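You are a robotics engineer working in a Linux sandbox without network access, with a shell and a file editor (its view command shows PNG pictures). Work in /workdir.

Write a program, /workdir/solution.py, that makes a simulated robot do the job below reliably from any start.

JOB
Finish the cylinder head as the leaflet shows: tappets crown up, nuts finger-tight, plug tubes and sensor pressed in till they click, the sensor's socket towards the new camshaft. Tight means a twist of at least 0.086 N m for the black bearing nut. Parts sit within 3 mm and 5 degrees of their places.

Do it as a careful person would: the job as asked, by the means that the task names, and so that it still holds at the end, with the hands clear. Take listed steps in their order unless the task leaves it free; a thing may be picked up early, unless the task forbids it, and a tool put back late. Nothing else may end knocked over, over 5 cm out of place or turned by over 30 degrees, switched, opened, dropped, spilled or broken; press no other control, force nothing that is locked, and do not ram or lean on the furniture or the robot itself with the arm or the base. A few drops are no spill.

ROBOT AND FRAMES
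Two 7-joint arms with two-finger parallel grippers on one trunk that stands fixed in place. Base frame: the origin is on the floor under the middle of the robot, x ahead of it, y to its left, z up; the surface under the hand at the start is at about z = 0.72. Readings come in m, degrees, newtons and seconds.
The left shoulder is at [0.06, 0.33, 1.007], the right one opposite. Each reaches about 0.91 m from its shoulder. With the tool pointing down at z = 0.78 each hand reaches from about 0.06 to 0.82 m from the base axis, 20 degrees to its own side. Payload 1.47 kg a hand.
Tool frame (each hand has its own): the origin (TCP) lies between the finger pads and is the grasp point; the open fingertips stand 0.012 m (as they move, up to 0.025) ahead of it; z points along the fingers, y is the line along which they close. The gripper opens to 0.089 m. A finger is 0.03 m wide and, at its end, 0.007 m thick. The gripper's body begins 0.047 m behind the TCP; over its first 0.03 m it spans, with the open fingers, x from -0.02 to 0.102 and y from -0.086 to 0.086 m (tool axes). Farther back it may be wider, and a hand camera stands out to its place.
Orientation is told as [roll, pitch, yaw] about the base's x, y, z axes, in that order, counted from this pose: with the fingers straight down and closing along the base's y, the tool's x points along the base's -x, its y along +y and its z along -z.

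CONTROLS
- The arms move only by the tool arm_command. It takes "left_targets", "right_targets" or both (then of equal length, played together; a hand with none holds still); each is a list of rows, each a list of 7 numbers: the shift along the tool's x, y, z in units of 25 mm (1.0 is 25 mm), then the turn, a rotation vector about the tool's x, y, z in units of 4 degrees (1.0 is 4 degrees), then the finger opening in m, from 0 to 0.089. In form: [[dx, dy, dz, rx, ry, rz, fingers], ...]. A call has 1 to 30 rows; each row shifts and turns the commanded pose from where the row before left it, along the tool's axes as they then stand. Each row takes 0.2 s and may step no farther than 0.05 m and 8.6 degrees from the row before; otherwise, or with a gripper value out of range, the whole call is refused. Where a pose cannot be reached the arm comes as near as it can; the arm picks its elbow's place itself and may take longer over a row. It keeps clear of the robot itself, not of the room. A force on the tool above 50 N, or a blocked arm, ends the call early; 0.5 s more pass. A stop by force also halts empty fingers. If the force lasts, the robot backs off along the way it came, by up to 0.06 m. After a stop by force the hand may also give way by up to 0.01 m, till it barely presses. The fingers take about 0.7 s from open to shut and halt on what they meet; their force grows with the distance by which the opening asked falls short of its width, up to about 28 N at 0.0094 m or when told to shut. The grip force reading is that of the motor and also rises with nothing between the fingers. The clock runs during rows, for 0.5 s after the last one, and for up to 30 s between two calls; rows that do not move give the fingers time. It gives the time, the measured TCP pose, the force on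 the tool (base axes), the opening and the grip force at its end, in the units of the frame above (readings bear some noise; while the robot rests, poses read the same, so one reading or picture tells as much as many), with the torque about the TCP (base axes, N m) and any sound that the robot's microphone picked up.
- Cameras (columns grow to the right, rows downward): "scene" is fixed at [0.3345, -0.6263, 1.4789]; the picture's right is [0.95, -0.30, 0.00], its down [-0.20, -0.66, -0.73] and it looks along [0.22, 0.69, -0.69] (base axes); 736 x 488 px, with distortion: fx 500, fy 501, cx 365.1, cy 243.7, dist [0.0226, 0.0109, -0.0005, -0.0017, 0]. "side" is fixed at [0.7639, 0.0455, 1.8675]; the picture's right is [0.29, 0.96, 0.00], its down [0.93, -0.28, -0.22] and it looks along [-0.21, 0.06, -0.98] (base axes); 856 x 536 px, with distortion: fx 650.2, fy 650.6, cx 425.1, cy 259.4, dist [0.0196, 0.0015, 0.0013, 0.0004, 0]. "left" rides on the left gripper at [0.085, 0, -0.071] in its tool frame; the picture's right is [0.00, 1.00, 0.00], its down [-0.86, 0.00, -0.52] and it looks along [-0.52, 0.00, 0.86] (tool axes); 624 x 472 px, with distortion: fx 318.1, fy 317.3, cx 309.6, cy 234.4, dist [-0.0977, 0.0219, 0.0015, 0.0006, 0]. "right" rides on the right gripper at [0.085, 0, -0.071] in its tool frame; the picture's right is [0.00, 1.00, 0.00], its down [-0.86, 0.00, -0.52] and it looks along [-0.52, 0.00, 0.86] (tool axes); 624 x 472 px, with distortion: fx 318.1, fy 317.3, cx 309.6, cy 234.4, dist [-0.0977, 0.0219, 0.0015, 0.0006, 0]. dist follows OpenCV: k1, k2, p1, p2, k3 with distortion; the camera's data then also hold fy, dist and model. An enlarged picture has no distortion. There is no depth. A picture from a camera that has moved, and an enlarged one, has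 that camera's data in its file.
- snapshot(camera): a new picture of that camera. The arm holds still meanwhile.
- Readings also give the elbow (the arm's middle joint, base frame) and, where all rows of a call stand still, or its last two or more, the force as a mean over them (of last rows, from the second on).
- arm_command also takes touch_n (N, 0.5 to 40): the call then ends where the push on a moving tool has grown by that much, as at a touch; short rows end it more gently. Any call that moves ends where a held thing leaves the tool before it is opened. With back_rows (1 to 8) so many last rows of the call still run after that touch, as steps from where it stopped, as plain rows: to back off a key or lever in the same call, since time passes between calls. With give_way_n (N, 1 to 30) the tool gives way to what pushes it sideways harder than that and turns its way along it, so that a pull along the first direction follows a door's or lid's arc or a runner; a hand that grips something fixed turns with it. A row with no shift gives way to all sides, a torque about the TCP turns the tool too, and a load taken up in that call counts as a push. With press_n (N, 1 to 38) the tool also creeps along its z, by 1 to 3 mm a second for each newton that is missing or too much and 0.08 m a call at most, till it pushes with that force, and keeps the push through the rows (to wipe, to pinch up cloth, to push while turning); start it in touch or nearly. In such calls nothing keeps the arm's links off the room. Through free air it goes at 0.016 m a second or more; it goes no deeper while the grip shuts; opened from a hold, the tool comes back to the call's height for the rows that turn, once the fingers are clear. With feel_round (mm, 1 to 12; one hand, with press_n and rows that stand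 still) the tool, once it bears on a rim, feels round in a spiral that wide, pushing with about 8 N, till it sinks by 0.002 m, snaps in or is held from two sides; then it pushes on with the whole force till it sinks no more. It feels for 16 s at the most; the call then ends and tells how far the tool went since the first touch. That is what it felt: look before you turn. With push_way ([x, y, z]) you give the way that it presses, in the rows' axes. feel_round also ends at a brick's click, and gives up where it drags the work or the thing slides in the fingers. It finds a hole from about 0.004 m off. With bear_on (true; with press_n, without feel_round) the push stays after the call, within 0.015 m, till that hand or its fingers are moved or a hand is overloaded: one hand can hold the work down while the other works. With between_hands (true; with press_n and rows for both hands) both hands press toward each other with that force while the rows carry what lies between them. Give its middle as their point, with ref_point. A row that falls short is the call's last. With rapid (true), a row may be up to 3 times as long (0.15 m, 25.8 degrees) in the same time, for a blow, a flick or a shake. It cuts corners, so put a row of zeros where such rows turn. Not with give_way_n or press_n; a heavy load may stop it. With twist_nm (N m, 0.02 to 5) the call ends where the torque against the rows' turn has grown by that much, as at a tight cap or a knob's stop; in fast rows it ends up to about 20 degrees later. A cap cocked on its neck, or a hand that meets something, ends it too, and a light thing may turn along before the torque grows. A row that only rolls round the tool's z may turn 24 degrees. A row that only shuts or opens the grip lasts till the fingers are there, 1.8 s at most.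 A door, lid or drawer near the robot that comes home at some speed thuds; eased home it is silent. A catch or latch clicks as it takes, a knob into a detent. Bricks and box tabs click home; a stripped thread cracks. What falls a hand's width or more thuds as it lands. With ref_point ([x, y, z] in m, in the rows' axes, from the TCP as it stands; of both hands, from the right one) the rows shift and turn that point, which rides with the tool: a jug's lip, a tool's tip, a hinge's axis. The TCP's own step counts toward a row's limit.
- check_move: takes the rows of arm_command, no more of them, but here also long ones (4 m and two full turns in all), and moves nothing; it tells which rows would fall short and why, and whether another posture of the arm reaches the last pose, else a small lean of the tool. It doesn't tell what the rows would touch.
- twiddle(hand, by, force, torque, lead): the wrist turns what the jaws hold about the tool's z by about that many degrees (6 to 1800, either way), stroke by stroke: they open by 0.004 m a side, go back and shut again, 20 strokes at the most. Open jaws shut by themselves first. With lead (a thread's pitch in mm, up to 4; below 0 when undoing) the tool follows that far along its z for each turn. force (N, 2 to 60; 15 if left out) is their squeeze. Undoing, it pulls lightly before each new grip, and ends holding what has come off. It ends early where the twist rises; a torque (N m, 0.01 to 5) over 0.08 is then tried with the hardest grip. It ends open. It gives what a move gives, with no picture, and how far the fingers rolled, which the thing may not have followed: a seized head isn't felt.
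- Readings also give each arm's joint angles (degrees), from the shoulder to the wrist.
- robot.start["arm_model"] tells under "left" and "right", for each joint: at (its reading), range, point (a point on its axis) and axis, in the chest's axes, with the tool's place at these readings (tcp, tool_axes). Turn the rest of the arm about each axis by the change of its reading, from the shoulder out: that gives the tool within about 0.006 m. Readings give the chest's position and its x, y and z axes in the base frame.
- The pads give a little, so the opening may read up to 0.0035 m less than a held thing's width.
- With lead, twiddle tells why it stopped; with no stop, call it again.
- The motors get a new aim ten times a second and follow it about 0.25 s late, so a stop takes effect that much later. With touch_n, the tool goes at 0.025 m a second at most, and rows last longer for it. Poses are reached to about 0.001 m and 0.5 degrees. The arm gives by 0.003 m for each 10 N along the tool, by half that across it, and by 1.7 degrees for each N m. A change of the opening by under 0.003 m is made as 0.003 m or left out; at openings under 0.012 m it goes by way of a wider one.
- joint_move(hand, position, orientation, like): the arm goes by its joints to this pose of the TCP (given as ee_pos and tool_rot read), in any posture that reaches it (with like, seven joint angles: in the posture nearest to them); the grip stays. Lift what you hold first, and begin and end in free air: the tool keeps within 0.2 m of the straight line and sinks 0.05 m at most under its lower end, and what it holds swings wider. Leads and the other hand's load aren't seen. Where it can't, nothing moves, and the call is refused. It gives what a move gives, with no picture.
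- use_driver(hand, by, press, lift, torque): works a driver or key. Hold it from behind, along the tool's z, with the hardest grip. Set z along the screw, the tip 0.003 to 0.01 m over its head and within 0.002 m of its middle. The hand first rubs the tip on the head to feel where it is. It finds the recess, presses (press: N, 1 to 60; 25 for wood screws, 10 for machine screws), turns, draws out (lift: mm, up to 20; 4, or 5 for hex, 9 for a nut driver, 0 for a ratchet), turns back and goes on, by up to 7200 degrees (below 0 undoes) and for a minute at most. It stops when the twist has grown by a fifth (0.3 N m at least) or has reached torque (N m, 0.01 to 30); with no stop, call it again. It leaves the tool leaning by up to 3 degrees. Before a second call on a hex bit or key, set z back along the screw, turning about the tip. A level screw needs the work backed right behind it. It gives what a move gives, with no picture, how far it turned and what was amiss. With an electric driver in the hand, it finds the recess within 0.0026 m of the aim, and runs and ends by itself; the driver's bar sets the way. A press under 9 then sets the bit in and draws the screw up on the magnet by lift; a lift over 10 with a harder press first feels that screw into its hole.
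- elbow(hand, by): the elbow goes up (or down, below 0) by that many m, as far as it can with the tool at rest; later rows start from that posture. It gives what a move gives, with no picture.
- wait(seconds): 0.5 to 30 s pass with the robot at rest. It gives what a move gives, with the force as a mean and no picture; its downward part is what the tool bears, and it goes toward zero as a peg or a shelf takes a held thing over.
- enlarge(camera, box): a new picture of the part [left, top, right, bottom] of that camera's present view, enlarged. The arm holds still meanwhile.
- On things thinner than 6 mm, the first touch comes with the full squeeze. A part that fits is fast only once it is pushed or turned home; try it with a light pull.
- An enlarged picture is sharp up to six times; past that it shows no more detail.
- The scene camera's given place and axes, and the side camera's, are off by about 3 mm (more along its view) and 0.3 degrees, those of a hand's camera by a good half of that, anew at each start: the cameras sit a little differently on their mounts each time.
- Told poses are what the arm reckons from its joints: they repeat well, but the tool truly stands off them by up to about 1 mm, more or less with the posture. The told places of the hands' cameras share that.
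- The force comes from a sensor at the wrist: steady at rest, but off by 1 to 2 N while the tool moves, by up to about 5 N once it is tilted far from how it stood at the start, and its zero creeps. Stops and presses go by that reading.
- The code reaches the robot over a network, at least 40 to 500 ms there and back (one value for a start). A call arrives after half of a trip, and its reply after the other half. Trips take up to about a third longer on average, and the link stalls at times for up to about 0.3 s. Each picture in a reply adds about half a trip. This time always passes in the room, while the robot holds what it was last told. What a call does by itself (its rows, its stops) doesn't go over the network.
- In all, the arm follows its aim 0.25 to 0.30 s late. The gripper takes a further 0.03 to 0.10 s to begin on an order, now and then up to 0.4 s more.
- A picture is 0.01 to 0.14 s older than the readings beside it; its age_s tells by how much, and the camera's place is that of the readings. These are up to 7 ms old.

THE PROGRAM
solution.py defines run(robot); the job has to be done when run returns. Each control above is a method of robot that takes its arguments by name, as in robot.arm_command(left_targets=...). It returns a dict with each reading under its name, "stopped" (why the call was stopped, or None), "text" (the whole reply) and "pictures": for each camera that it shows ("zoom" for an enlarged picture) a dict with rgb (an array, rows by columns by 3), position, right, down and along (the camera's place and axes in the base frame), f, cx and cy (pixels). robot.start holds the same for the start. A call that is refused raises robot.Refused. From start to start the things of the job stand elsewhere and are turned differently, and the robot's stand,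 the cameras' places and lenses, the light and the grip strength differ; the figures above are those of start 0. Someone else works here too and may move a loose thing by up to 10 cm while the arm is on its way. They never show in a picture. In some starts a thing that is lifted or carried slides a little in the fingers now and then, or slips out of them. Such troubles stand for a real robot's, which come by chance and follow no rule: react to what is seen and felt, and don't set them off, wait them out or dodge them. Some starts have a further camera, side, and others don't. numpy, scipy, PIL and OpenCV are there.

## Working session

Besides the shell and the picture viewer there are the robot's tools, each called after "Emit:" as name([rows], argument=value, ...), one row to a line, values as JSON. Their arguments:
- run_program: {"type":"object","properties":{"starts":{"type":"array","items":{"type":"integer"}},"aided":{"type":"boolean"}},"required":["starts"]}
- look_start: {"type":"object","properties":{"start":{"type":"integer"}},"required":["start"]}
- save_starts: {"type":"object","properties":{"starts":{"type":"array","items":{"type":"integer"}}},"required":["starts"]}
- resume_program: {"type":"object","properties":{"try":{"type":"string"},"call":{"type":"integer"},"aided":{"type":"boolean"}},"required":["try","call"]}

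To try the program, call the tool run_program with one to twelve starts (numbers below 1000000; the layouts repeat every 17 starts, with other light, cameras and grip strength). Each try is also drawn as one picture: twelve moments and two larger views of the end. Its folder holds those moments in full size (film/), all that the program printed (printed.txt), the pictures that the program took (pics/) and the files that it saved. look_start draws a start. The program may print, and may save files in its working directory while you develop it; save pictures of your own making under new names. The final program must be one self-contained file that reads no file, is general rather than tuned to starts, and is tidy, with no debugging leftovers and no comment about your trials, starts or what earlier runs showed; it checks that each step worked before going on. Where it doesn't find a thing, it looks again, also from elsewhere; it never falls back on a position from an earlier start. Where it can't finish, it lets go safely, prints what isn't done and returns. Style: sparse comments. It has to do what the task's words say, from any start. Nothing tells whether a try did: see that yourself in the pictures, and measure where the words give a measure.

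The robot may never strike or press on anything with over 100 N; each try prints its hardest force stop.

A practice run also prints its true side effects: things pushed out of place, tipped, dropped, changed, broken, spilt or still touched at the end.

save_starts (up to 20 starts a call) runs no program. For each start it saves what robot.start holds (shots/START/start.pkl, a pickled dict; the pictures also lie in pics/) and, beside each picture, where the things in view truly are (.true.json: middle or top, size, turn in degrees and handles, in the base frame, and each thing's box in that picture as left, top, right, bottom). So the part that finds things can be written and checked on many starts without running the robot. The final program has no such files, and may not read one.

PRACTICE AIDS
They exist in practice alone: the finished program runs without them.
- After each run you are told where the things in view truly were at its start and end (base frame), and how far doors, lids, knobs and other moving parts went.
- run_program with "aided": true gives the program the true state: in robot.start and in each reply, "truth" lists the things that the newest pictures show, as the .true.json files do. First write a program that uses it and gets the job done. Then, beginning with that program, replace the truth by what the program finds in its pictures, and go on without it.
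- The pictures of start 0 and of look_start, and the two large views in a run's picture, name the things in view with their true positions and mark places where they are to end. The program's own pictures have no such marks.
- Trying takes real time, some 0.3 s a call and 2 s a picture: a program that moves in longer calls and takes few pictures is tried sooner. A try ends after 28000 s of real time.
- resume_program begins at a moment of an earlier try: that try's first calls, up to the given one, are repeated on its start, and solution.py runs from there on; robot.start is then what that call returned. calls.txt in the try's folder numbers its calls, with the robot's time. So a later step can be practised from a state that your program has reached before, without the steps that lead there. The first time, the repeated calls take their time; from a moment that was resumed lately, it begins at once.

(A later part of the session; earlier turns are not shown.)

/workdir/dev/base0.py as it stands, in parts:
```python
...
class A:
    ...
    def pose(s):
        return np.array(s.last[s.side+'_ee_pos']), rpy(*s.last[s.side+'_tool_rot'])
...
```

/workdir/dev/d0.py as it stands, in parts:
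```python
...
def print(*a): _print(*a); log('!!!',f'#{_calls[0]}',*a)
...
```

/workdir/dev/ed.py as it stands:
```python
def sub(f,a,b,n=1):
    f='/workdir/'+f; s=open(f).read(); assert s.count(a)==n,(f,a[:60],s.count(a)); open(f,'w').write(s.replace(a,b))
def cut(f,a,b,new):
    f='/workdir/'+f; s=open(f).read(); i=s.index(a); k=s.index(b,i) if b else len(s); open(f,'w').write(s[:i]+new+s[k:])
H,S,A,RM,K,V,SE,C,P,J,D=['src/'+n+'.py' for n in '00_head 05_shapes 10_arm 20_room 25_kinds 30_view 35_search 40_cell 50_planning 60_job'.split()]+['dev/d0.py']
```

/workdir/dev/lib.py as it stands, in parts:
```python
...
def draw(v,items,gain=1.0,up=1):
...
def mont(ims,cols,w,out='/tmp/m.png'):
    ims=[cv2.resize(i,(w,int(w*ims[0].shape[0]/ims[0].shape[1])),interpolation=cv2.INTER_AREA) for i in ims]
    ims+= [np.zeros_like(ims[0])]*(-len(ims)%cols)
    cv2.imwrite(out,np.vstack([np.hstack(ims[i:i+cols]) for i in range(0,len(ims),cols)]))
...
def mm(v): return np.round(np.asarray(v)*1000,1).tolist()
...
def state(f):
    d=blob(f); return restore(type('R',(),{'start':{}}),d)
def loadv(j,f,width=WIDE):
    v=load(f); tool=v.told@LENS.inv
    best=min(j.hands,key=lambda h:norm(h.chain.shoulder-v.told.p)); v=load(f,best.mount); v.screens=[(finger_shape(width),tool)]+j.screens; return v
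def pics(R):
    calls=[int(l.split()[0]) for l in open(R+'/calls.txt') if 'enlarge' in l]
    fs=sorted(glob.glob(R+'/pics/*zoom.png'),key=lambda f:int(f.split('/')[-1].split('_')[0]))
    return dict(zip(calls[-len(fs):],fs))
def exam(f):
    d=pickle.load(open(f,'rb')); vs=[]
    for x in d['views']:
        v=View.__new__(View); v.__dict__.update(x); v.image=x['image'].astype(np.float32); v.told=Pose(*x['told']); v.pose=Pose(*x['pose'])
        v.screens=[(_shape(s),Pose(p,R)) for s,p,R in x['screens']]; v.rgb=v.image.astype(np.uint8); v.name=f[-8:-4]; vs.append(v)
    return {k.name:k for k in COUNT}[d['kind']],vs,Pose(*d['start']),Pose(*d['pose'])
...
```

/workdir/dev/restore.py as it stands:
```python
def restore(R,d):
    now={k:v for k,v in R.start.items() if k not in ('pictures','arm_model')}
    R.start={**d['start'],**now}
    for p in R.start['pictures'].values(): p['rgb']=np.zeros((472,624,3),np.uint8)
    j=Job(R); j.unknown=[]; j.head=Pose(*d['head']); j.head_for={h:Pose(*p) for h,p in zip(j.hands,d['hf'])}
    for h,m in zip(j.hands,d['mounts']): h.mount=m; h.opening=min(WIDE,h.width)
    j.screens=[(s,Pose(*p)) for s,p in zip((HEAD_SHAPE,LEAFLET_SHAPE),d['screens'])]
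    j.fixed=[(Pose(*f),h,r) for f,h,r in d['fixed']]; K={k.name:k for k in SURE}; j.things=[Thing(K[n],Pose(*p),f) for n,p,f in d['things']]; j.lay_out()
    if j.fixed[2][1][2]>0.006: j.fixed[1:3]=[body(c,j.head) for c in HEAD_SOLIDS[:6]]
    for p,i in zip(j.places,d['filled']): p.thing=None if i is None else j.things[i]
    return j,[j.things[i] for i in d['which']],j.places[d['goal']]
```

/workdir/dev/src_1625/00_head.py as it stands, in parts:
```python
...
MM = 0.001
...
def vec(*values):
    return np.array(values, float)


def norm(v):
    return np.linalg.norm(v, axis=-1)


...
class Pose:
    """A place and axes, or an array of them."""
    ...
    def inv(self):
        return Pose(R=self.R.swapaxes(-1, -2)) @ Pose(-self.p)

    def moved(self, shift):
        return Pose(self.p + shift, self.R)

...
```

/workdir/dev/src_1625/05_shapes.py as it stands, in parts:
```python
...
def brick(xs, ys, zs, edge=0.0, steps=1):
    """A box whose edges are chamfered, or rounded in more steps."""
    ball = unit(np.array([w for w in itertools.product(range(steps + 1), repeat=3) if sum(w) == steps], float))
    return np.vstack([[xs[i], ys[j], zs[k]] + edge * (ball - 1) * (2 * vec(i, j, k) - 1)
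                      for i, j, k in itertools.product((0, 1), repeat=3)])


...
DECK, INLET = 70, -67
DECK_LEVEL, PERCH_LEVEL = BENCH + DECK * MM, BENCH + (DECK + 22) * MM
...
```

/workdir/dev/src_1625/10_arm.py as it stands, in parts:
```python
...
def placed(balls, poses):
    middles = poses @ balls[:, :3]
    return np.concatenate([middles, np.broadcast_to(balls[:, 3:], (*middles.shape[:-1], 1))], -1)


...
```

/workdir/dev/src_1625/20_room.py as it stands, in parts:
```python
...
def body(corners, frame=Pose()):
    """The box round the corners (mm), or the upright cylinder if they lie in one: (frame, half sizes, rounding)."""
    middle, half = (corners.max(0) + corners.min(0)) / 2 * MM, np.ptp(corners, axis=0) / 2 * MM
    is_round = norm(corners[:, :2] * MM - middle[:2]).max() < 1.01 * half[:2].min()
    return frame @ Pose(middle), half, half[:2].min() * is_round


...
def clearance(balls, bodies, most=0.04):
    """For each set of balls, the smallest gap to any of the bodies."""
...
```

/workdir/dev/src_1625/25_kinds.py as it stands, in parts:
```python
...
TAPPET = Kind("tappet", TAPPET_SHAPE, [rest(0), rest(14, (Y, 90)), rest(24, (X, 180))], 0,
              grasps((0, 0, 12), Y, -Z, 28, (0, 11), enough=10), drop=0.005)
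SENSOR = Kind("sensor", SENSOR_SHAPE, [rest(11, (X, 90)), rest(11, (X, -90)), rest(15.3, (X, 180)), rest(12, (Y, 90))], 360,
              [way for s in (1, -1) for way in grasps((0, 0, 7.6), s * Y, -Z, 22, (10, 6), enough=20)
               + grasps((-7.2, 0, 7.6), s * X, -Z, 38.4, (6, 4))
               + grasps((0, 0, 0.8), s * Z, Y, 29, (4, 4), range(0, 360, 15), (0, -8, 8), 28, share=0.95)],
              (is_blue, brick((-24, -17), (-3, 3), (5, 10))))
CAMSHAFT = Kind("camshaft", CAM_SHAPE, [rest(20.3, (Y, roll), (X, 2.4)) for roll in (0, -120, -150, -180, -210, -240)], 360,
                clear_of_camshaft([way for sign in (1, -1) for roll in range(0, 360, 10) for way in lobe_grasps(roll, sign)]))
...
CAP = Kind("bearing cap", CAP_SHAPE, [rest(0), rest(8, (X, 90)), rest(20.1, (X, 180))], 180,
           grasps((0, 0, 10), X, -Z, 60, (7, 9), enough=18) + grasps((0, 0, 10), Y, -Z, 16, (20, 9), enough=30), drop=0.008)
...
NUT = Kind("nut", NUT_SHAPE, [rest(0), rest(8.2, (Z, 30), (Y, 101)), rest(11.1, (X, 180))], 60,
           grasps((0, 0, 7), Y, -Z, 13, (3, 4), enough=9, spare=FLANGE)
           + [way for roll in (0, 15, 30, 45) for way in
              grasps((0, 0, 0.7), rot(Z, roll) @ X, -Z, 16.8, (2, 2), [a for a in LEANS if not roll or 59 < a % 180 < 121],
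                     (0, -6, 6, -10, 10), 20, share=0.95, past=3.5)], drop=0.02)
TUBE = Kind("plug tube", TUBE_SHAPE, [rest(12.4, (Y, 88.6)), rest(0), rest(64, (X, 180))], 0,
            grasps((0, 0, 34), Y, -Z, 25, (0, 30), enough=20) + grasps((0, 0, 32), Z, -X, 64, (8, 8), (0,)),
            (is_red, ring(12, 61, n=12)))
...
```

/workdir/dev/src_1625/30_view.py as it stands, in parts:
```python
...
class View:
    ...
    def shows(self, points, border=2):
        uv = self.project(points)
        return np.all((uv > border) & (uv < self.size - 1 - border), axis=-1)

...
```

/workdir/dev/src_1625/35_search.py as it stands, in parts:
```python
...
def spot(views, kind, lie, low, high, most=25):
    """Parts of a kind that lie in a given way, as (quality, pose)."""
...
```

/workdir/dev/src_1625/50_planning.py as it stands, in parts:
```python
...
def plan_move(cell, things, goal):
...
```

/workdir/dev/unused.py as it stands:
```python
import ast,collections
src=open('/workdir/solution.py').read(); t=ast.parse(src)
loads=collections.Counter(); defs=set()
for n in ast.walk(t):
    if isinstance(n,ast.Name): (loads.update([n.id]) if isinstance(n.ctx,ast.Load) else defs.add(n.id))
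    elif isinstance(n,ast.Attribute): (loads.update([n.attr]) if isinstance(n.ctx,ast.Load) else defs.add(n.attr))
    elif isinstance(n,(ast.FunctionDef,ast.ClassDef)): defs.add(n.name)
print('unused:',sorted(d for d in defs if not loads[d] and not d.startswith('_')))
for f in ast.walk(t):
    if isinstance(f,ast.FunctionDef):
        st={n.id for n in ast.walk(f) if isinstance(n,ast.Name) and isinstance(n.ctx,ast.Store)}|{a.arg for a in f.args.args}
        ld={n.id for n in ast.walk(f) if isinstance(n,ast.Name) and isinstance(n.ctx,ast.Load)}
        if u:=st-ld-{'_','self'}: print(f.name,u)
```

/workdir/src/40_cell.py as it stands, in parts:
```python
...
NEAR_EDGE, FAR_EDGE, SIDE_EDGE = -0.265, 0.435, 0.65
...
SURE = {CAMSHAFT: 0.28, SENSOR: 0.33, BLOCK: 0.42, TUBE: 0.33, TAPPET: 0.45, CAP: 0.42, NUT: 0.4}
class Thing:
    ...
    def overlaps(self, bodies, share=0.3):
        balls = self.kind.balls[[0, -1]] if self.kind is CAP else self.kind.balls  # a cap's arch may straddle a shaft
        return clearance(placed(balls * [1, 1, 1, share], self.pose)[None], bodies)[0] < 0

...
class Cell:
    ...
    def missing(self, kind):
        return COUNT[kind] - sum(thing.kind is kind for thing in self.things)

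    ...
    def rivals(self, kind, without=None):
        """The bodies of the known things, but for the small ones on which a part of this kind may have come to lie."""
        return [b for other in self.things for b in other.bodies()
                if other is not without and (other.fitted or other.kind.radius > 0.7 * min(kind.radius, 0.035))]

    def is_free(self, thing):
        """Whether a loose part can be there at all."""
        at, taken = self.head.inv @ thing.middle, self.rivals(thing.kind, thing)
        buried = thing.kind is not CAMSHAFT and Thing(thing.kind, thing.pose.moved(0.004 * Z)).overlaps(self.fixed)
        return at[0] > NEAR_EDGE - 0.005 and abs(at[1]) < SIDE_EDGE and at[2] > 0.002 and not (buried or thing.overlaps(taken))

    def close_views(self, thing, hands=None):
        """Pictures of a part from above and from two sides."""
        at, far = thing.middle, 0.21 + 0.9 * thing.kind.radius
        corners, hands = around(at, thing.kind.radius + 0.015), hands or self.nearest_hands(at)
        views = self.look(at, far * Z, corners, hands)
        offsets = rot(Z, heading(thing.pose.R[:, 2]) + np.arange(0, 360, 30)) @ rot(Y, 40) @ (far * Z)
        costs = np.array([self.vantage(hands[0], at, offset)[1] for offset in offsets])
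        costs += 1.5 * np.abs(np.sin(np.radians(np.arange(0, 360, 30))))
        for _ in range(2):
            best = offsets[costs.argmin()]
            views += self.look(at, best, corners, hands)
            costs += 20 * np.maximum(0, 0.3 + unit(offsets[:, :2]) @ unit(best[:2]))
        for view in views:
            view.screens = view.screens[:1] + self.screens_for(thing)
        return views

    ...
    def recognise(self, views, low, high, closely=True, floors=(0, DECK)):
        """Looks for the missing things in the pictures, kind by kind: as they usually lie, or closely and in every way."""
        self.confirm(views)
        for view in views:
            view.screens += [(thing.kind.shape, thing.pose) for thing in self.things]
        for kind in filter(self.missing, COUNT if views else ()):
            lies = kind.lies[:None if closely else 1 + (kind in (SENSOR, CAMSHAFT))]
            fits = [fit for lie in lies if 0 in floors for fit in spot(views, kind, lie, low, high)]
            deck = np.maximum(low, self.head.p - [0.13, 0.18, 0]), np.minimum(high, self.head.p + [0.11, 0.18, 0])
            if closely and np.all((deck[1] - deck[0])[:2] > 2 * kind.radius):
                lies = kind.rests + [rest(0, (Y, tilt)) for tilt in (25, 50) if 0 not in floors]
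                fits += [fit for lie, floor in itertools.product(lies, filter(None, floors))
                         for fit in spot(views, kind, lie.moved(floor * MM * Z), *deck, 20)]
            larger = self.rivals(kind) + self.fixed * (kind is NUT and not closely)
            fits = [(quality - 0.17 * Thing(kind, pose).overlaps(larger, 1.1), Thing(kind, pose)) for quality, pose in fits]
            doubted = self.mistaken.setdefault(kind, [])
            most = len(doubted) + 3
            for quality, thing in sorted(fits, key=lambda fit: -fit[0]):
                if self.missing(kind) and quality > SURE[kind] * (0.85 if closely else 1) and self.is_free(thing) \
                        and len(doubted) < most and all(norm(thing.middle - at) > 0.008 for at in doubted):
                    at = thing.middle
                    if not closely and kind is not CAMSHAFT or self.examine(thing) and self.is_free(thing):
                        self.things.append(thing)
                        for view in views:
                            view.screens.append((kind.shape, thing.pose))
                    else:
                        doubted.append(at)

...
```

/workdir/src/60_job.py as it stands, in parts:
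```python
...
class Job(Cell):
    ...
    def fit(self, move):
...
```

```bash
cd /workdir/dev; cat > e_.py <<'E'
from ed import *
cut(C,'            for quality, thing in sorted(fits, key=lambda fit: -fit[0]):\n                if self.missing(kind)','                    if not closely and','''            for quality, thing in sorted(fits, key=lambda fit: -fit[0]):
                at = thing.middle
                propped = closely and quality > SURE[kind] + 0.08 and at[2] < DECK_LEVEL  # it may lie on something low
                if self.missing(kind) and quality > SURE[kind] * (0.85 if closely else 1) and len(doubted) < most \\
                        and all(norm(at - other) > 0.008 for other in doubted) \\
                        and (self.is_free(thing) or propped and self.is_free(Thing(kind, thing.pose.moved(0.012 * Z)))):
''')
E
python3 e_.py; sed -n '/def recognise/,/def survey/p' ../src/40_cell.py | tail -22; cat > a.py <<'E'
from lib import *
for R,n,ks in (('../runs/041_start99',650,[676,679,682,687,689,694]),('../runs/040_start88',1090,None)):
    ps=pics(R); j,th,goal=state([s for s in sorted(glob.glob(R+'/state*')) if int(s[-8:-4])<n][-1])
    vs=[loadv(j,ps[k]) for k in ks or [k for k in ps if 1113<k<1160]]; vs=[v for v in vs if v.told.p[2]>1.0]
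    c=j.head@vec(-.188,0,0); r=vec(.06,.14,0); vs=[v for v in vs if v.shows(c,-50)]
    for v in vs: v.screens+=[(t.kind.shape,t.pose) for t in j.things]
    for kind in (CAP,NUT,TAPPET,TUBE,SENSOR):
        fits=sorted([f for lie in kind.lies for f in spot(vs,kind,lie,c-r,c+r)],key=lambda f:-f[0])
        print(len(vs),kind.name,[(round(q,2),mm(j.head.inv@p@kind.middle)[:2]) for q,p in fits[:3]])
E
python3 a.py
```

```text
            if closely and np.all((deck[1] - deck[0])[:2] > 2 * kind.radius):
                lies = kind.rests + [rest(0, (Y, tilt)) for tilt in (25, 50) if 0 not in floors]
                fits += [fit for lie, floor in itertools.product(lies, filter(None, floors))
                         for fit in spot(views, kind, lie.moved(floor * MM * Z), *deck, 20)]
            larger = self.rivals(kind) + self.fixed * (kind is NUT and not closely)
            fits = [(quality - 0.17 * Thing(kind, pose).overlaps(larger, 1.1), Thing(kind, pose)) for quality, pose in fits]
            doubted = self.mistaken.setdefault(kind, [])
            most = len(doubted) + 3
            for quality, thing in sorted(fits, key=lambda fit: -fit[0]):
                at = thing.middle
                propped = closely and quality > SURE[kind] + 0.08 and at[2] < DECK_LEVEL  # it may lie on something low
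                if self.missing(kind) and quality > SURE[kind] * (0.85 if closely else 1) and len(doubted) < most \
                        and all(norm(at - other) > 0.008 for other in doubted) \
                        and (self.is_free(thing) or propped and self.is_free(Thing(kind, thing.pose.moved(0.012 * Z)))):
                    if not closely and kind is not CAMSHAFT or self.examine(thing) and self.is_free(thing):
                        self.things.append(thing)
                        for view in views:
                            view.screens.append((kind.shape, thing.pose))
                    else:
                        doubted.append(at)

    def survey(self, offset=0.0):
2 bearing cap [(0.45, [-171.6, -41.2]), (0.44, [-171.6, -66.5]), (0.42, [-193.2, 88.1])]
2 nut [(0.69, [-133.3, -43.5]), (0.69, [-133.2, -43.6]), (0.54, [-169.9, -81.9])]
2 tappet [(0.5, [-176.4, 85.3]), (0.5, [-176.5, 85.3]), (0.5, [-198.8, -83.7])]
2 plug tube []
2 sensor []
3 bearing cap [(0.4, [-200.9, -109.1]), (0.4, [-193.6, -84.0]), (0.4, [-194.7, 86.8])]
3 nut [(0.55, [-209.7, 85.3]), (0.54, [-203.9, -87.0]), (0.5, [-205.6, -88.7])]
3 tappet [(0.56, [-177.4, -84.6]), (0.56, [-177.4, -84.6]), (0.55, [-177.5, 84.2])]
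3 plug tube [(0.45, [-203.6, -105.1]), (0.33, [-195.7, -112.1]), (0.27, [-205.1, -124.0])]
3 sensor []
```

```bash
cd /workdir/dev; cat > e_.py <<'E'
from ed import *
cut(C,'                propped = closely and','                    if not closely and','''                propped = Thing(kind, thing.pose.moved((0.035 if kind in (TUBE, SENSOR) else 0.012) * Z))
                possible = self.is_free(thing) or (closely and kind.grasps and quality > SURE[kind] + 0.08
                                                   and at[2] < DECK_LEVEL and self.is_free(propped))
                if self.missing(kind) and possible and quality > SURE[kind] * (0.85 if closely else 1) \\
                        and len(doubted) < most and all(norm(at - other) > 0.008 for other in doubted):
''')
E
python3 e_.py; grep -n "class Grasps" -A12 ../src/25_kinds.py | grep -n "len\|bool"; cat > a.py <<'E'
from lib import *
R='../runs/040_start88'; ps=pics(R); j,th,goal=state([s for s in sorted(glob.glob(R+'/state*')) if int(s[-8:-4])<1090][-1])
frame=j.head@Pose([-.187,-.002,0]); w,n=28,101
j.fixed += [body(brick((-w, w), *sizes), frame) for sizes in (((-n, n), (0, 12)), ((-n, 24 - n), (0, 34)), ((n - 24, n), (0, 34)))]
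j.things=[t for t in j.things if t.fitted or t.kind is not TUBE]
print([k for k in ps if 1113<k<1161])
kind,vs,start,pose=exam(R+'/exam1160.pkl'); j.close_views=lambda t:vs
for k in [k for k in ps if 1113<k<1156]:
    v=loadv(j,ps[k]); c=pose@kind.middle
    if v.told.p[2]<1.0 and k>1120 or not v.shows(c,30): continue
    j.mistaken={}; n=len(j.things); j.recognise([v],c-.08,c+.08); print(k,round(v.told.p[2],2),[(mm(t.middle),t.pose.R[:,2]) for t in j.things[n:]],j.mistaken); j.things=j.things[:n]
j.things.append(Thing(TUBE,pose)); t0=time.time()
m=plan_move(j,j.things[-1:],goal); print(m and (m.hand.side,round(m.cost,1),m.makeshift,m.thing.kind.name,mm(m.place.pose.p),m.place.pose.R[:,2]),round(time.time()-t0))
E
python3 a.py 2>&1 | cut -c1-250
```

```text
[1118, 1120, 1122, 1124, 1126, 1128, 1130, 1132, 1136, 1138, 1141, 1146, 1148, 1153, 1155, 1157, 1160]
1118 1.02 [] {<lib.Kind object at 0x7fb420d45250>: []}
1120 0.97 [] {<lib.Kind object at 0x7fb420d45250>: []}
1126 1.1 [] {<lib.Kind object at 0x7fb420d45250>: [array([ 0.28, -0.03,  0.73])]}
1148 1.22 [] {<lib.Kind object at 0x7fb420d45250>: []}
1153 1.22 [] {<lib.Kind object at 0x7fb420d45250>: [array([ 0.31, -0.01,  0.73]), array([ 0.32, -0.01,  0.75])]}
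('left', np.float64(9.5), False, 'plug tube', [329.5, -89.5, 732.4], array([-0.  , -1.  ,  0.02])) 24
```

```bash
cd /workdir/dev; cat > a.py <<'E'
from lib import *
R='../runs/040_start88'; ps=pics(R); j,th,goal=state([s for s in sorted(glob.glob(R+'/state*')) if int(s[-8:-4])<1090][-1])
frame=j.head@Pose([-.187,-.002,0]); w,n=28,101
j.fixed += [body(brick((-w, w), *sizes), frame) for sizes in (((-n, n), (0, 12)), ((-n, 24 - n), (0, 34)), ((n - 24, n), (0, 34)))]
j.things=[t for t in j.things if t.fitted or t.kind is not TUBE]
kind,vs,start,pose=exam(R+'/exam1160.pkl'); j.close_views=lambda t:vs
print(j.is_free(Thing(TUBE,pose)),mm(j.head.inv@pose@TUBE.middle),[round(1000*clearance(placed(TUBE.balls*[1,1,1,.3],pose.moved(up*Z))[None],j.fixed)[0],1) for up in (0,.004,.01)])
mont([draw(v,[(TUBE.shape,pose)],1.2) for v in vs],3,450)
E
rm -f /tmp/m.png; python3 a.py 2>&1 | cut -c1-250
```

```text
False [-201.4, -104.5, 30.8] [np.float64(-3.0), np.float64(-2.8), np.float64(2.4)]
```

View /tmp/m.png

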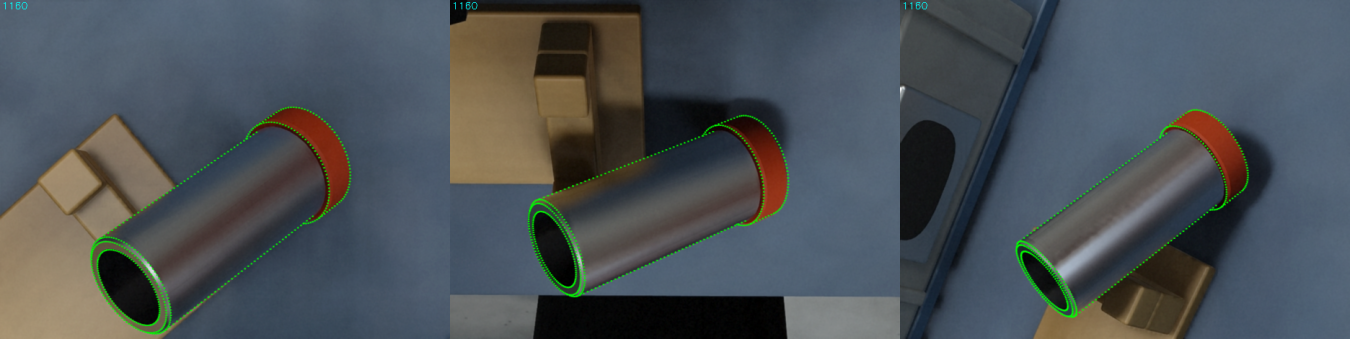

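```bash
cd /workdir/dev; cat > e_.py <<'E'
from ed import *
cut(C,'    def is_free(self, thing):','    def close_views(','''    def is_free(self, thing, propped=False):
        """Whether a loose part can be there at all; if propped, it may lie on something low."""
        kind, at = thing.kind, self.head.inv @ thing.middle
        up = (at[2] < DECK * MM) * (0.008 + 0.025 * propped if kind in (TUBE, SENSOR) else 0.012 * propped)
        buried = kind is not CAMSHAFT and Thing(kind, thing.pose.moved((up + 0.004) * Z)).overlaps(self.fixed)
        taken = Thing(kind, thing.pose.moved(up * propped * Z)).overlaps(self.rivals(kind, thing))
        return at[0] > NEAR_EDGE - 0.005 and abs(at[1]) < SIDE_EDGE and at[2] > 0.002 and not (buried or taken)

''')
cut(C,'                at = thing.middle\n                propped','                    if not closely and','''                at, propped = thing.middle, bool(closely and kind.grasps and quality > SURE[kind] + 0.08)
                if self.missing(kind) and quality > SURE[kind] * (0.85 if closely else 1) and self.is_free(thing, propped) \\
                        and len(doubted) < most and all(norm(at - other) > 0.008 for other in doubted):
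''')
E
python3 e_.py; cat > a.py <<'E'
from lib import *
R='../runs/040_start88'; ps=pics(R); j,th,goal=state([s for s in sorted(glob.glob(R+'/state*')) if int(s[-8:-4])<1090][-1])
frame=j.head@Pose([-.187,-.002,0]); w,n=28,101
j.fixed += [body(brick((-w, w), *sizes), frame) for sizes in (((-n, n), (0, 12)), ((-n, 24 - n), (0, 34)), ((n - 24, n), (0, 34)))]
j.things=[t for t in j.things if t.fitted or t.kind is not TUBE]
kind,vs,start,pose=exam(R+'/exam1160.pkl'); j.close_views=lambda t:vs
for k in (1118,1126,1153):
    v=loadv(j,ps[k]); c=pose@kind.middle
    j.mistaken={}; n=len(j.things); j.recognise([v],c-.08,c+.08); print(k,[(mm(t.middle),t.pose.R[:,2]) for t in j.things[n:]],list(j.mistaken.values())); j.things=j.things[:n]
R='../runs/041_start99'; ps=pics(R)
j,th,goal=state([s for s in sorted(glob.glob(R+'/state*')) if int(s[-8:-4])<650][-1])
j.things=[t for t in j.things if not(t.kind is CAP and t.pose.p[1]<-0.3)]
kind,vs,start,pose=exam(R+'/exam1004.pkl'); j.close_views=lambda t:vs
c,r=vec(.552,-.089,.73),.173
j.recognise([loadv(j,ps[663])],c-r,c+r); t=j.things[-1]; print(t.kind.name,mm(t.middle),t.pose.R[:,2])
E
python3 a.py 2>&1 | cut -c1-250
```

```text
1118 [] [[]]
1126 [] [[array([ 0.28, -0.03,  0.73])]]
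1153 [([313.3, -6.1, 750.7], array([-0.08, -0.79, -0.6 ]))] [[]]
bearing cap [601.8, -169.9, 736.7] [ 0.2   0.08 -0.98]
```

```bash
cd /workdir && cat dev/build.sh && python3 dev/unused.py; wc -l src/*.py; awk 'length>120{print FILENAME": "FNR": "length}' src/*.py | head -20
```

```text
#!/bin/bash
cd /workdir; cat src/*.py "$@" > solution.py
unused: []
_grip {'j', 'ok'}
_exam {'j'}
_sits {'views', 'b'}
    95 src/00_head.py
   125 src/05_shapes.py
   231 src/10_arm.py
   120 src/20_room.py
   155 src/25_kinds.py
   140 src/30_view.py
   112 src/35_search.py
   340 src/40_cell.py
   251 src/50_planning.py
   385 src/60_job.py
  1954 total
src/05_shapes.py: 35: 122
src/05_shapes.py: 39: 124
src/05_shapes.py: 92: 122
src/05_shapes.py: 105: 124
src/05_shapes.py: 111: 125
src/05_shapes.py: 113: 122
src/05_shapes.py: 119: 121
src/10_arm.py: 6: 121
src/10_arm.py: 7: 122
src/10_arm.py: 36: 130
src/10_arm.py: 201: 123
src/20_room.py: 59: 121
src/25_kinds.py: 31: 121
src/25_kinds.py: 39: 126
src/25_kinds.py: 40: 127
src/25_kinds.py: 56: 126
src/25_kinds.py: 65: 125
src/25_kinds.py: 67: 123
src/25_kinds.py: 81: 126
src/25_kinds.py: 135: 124
```

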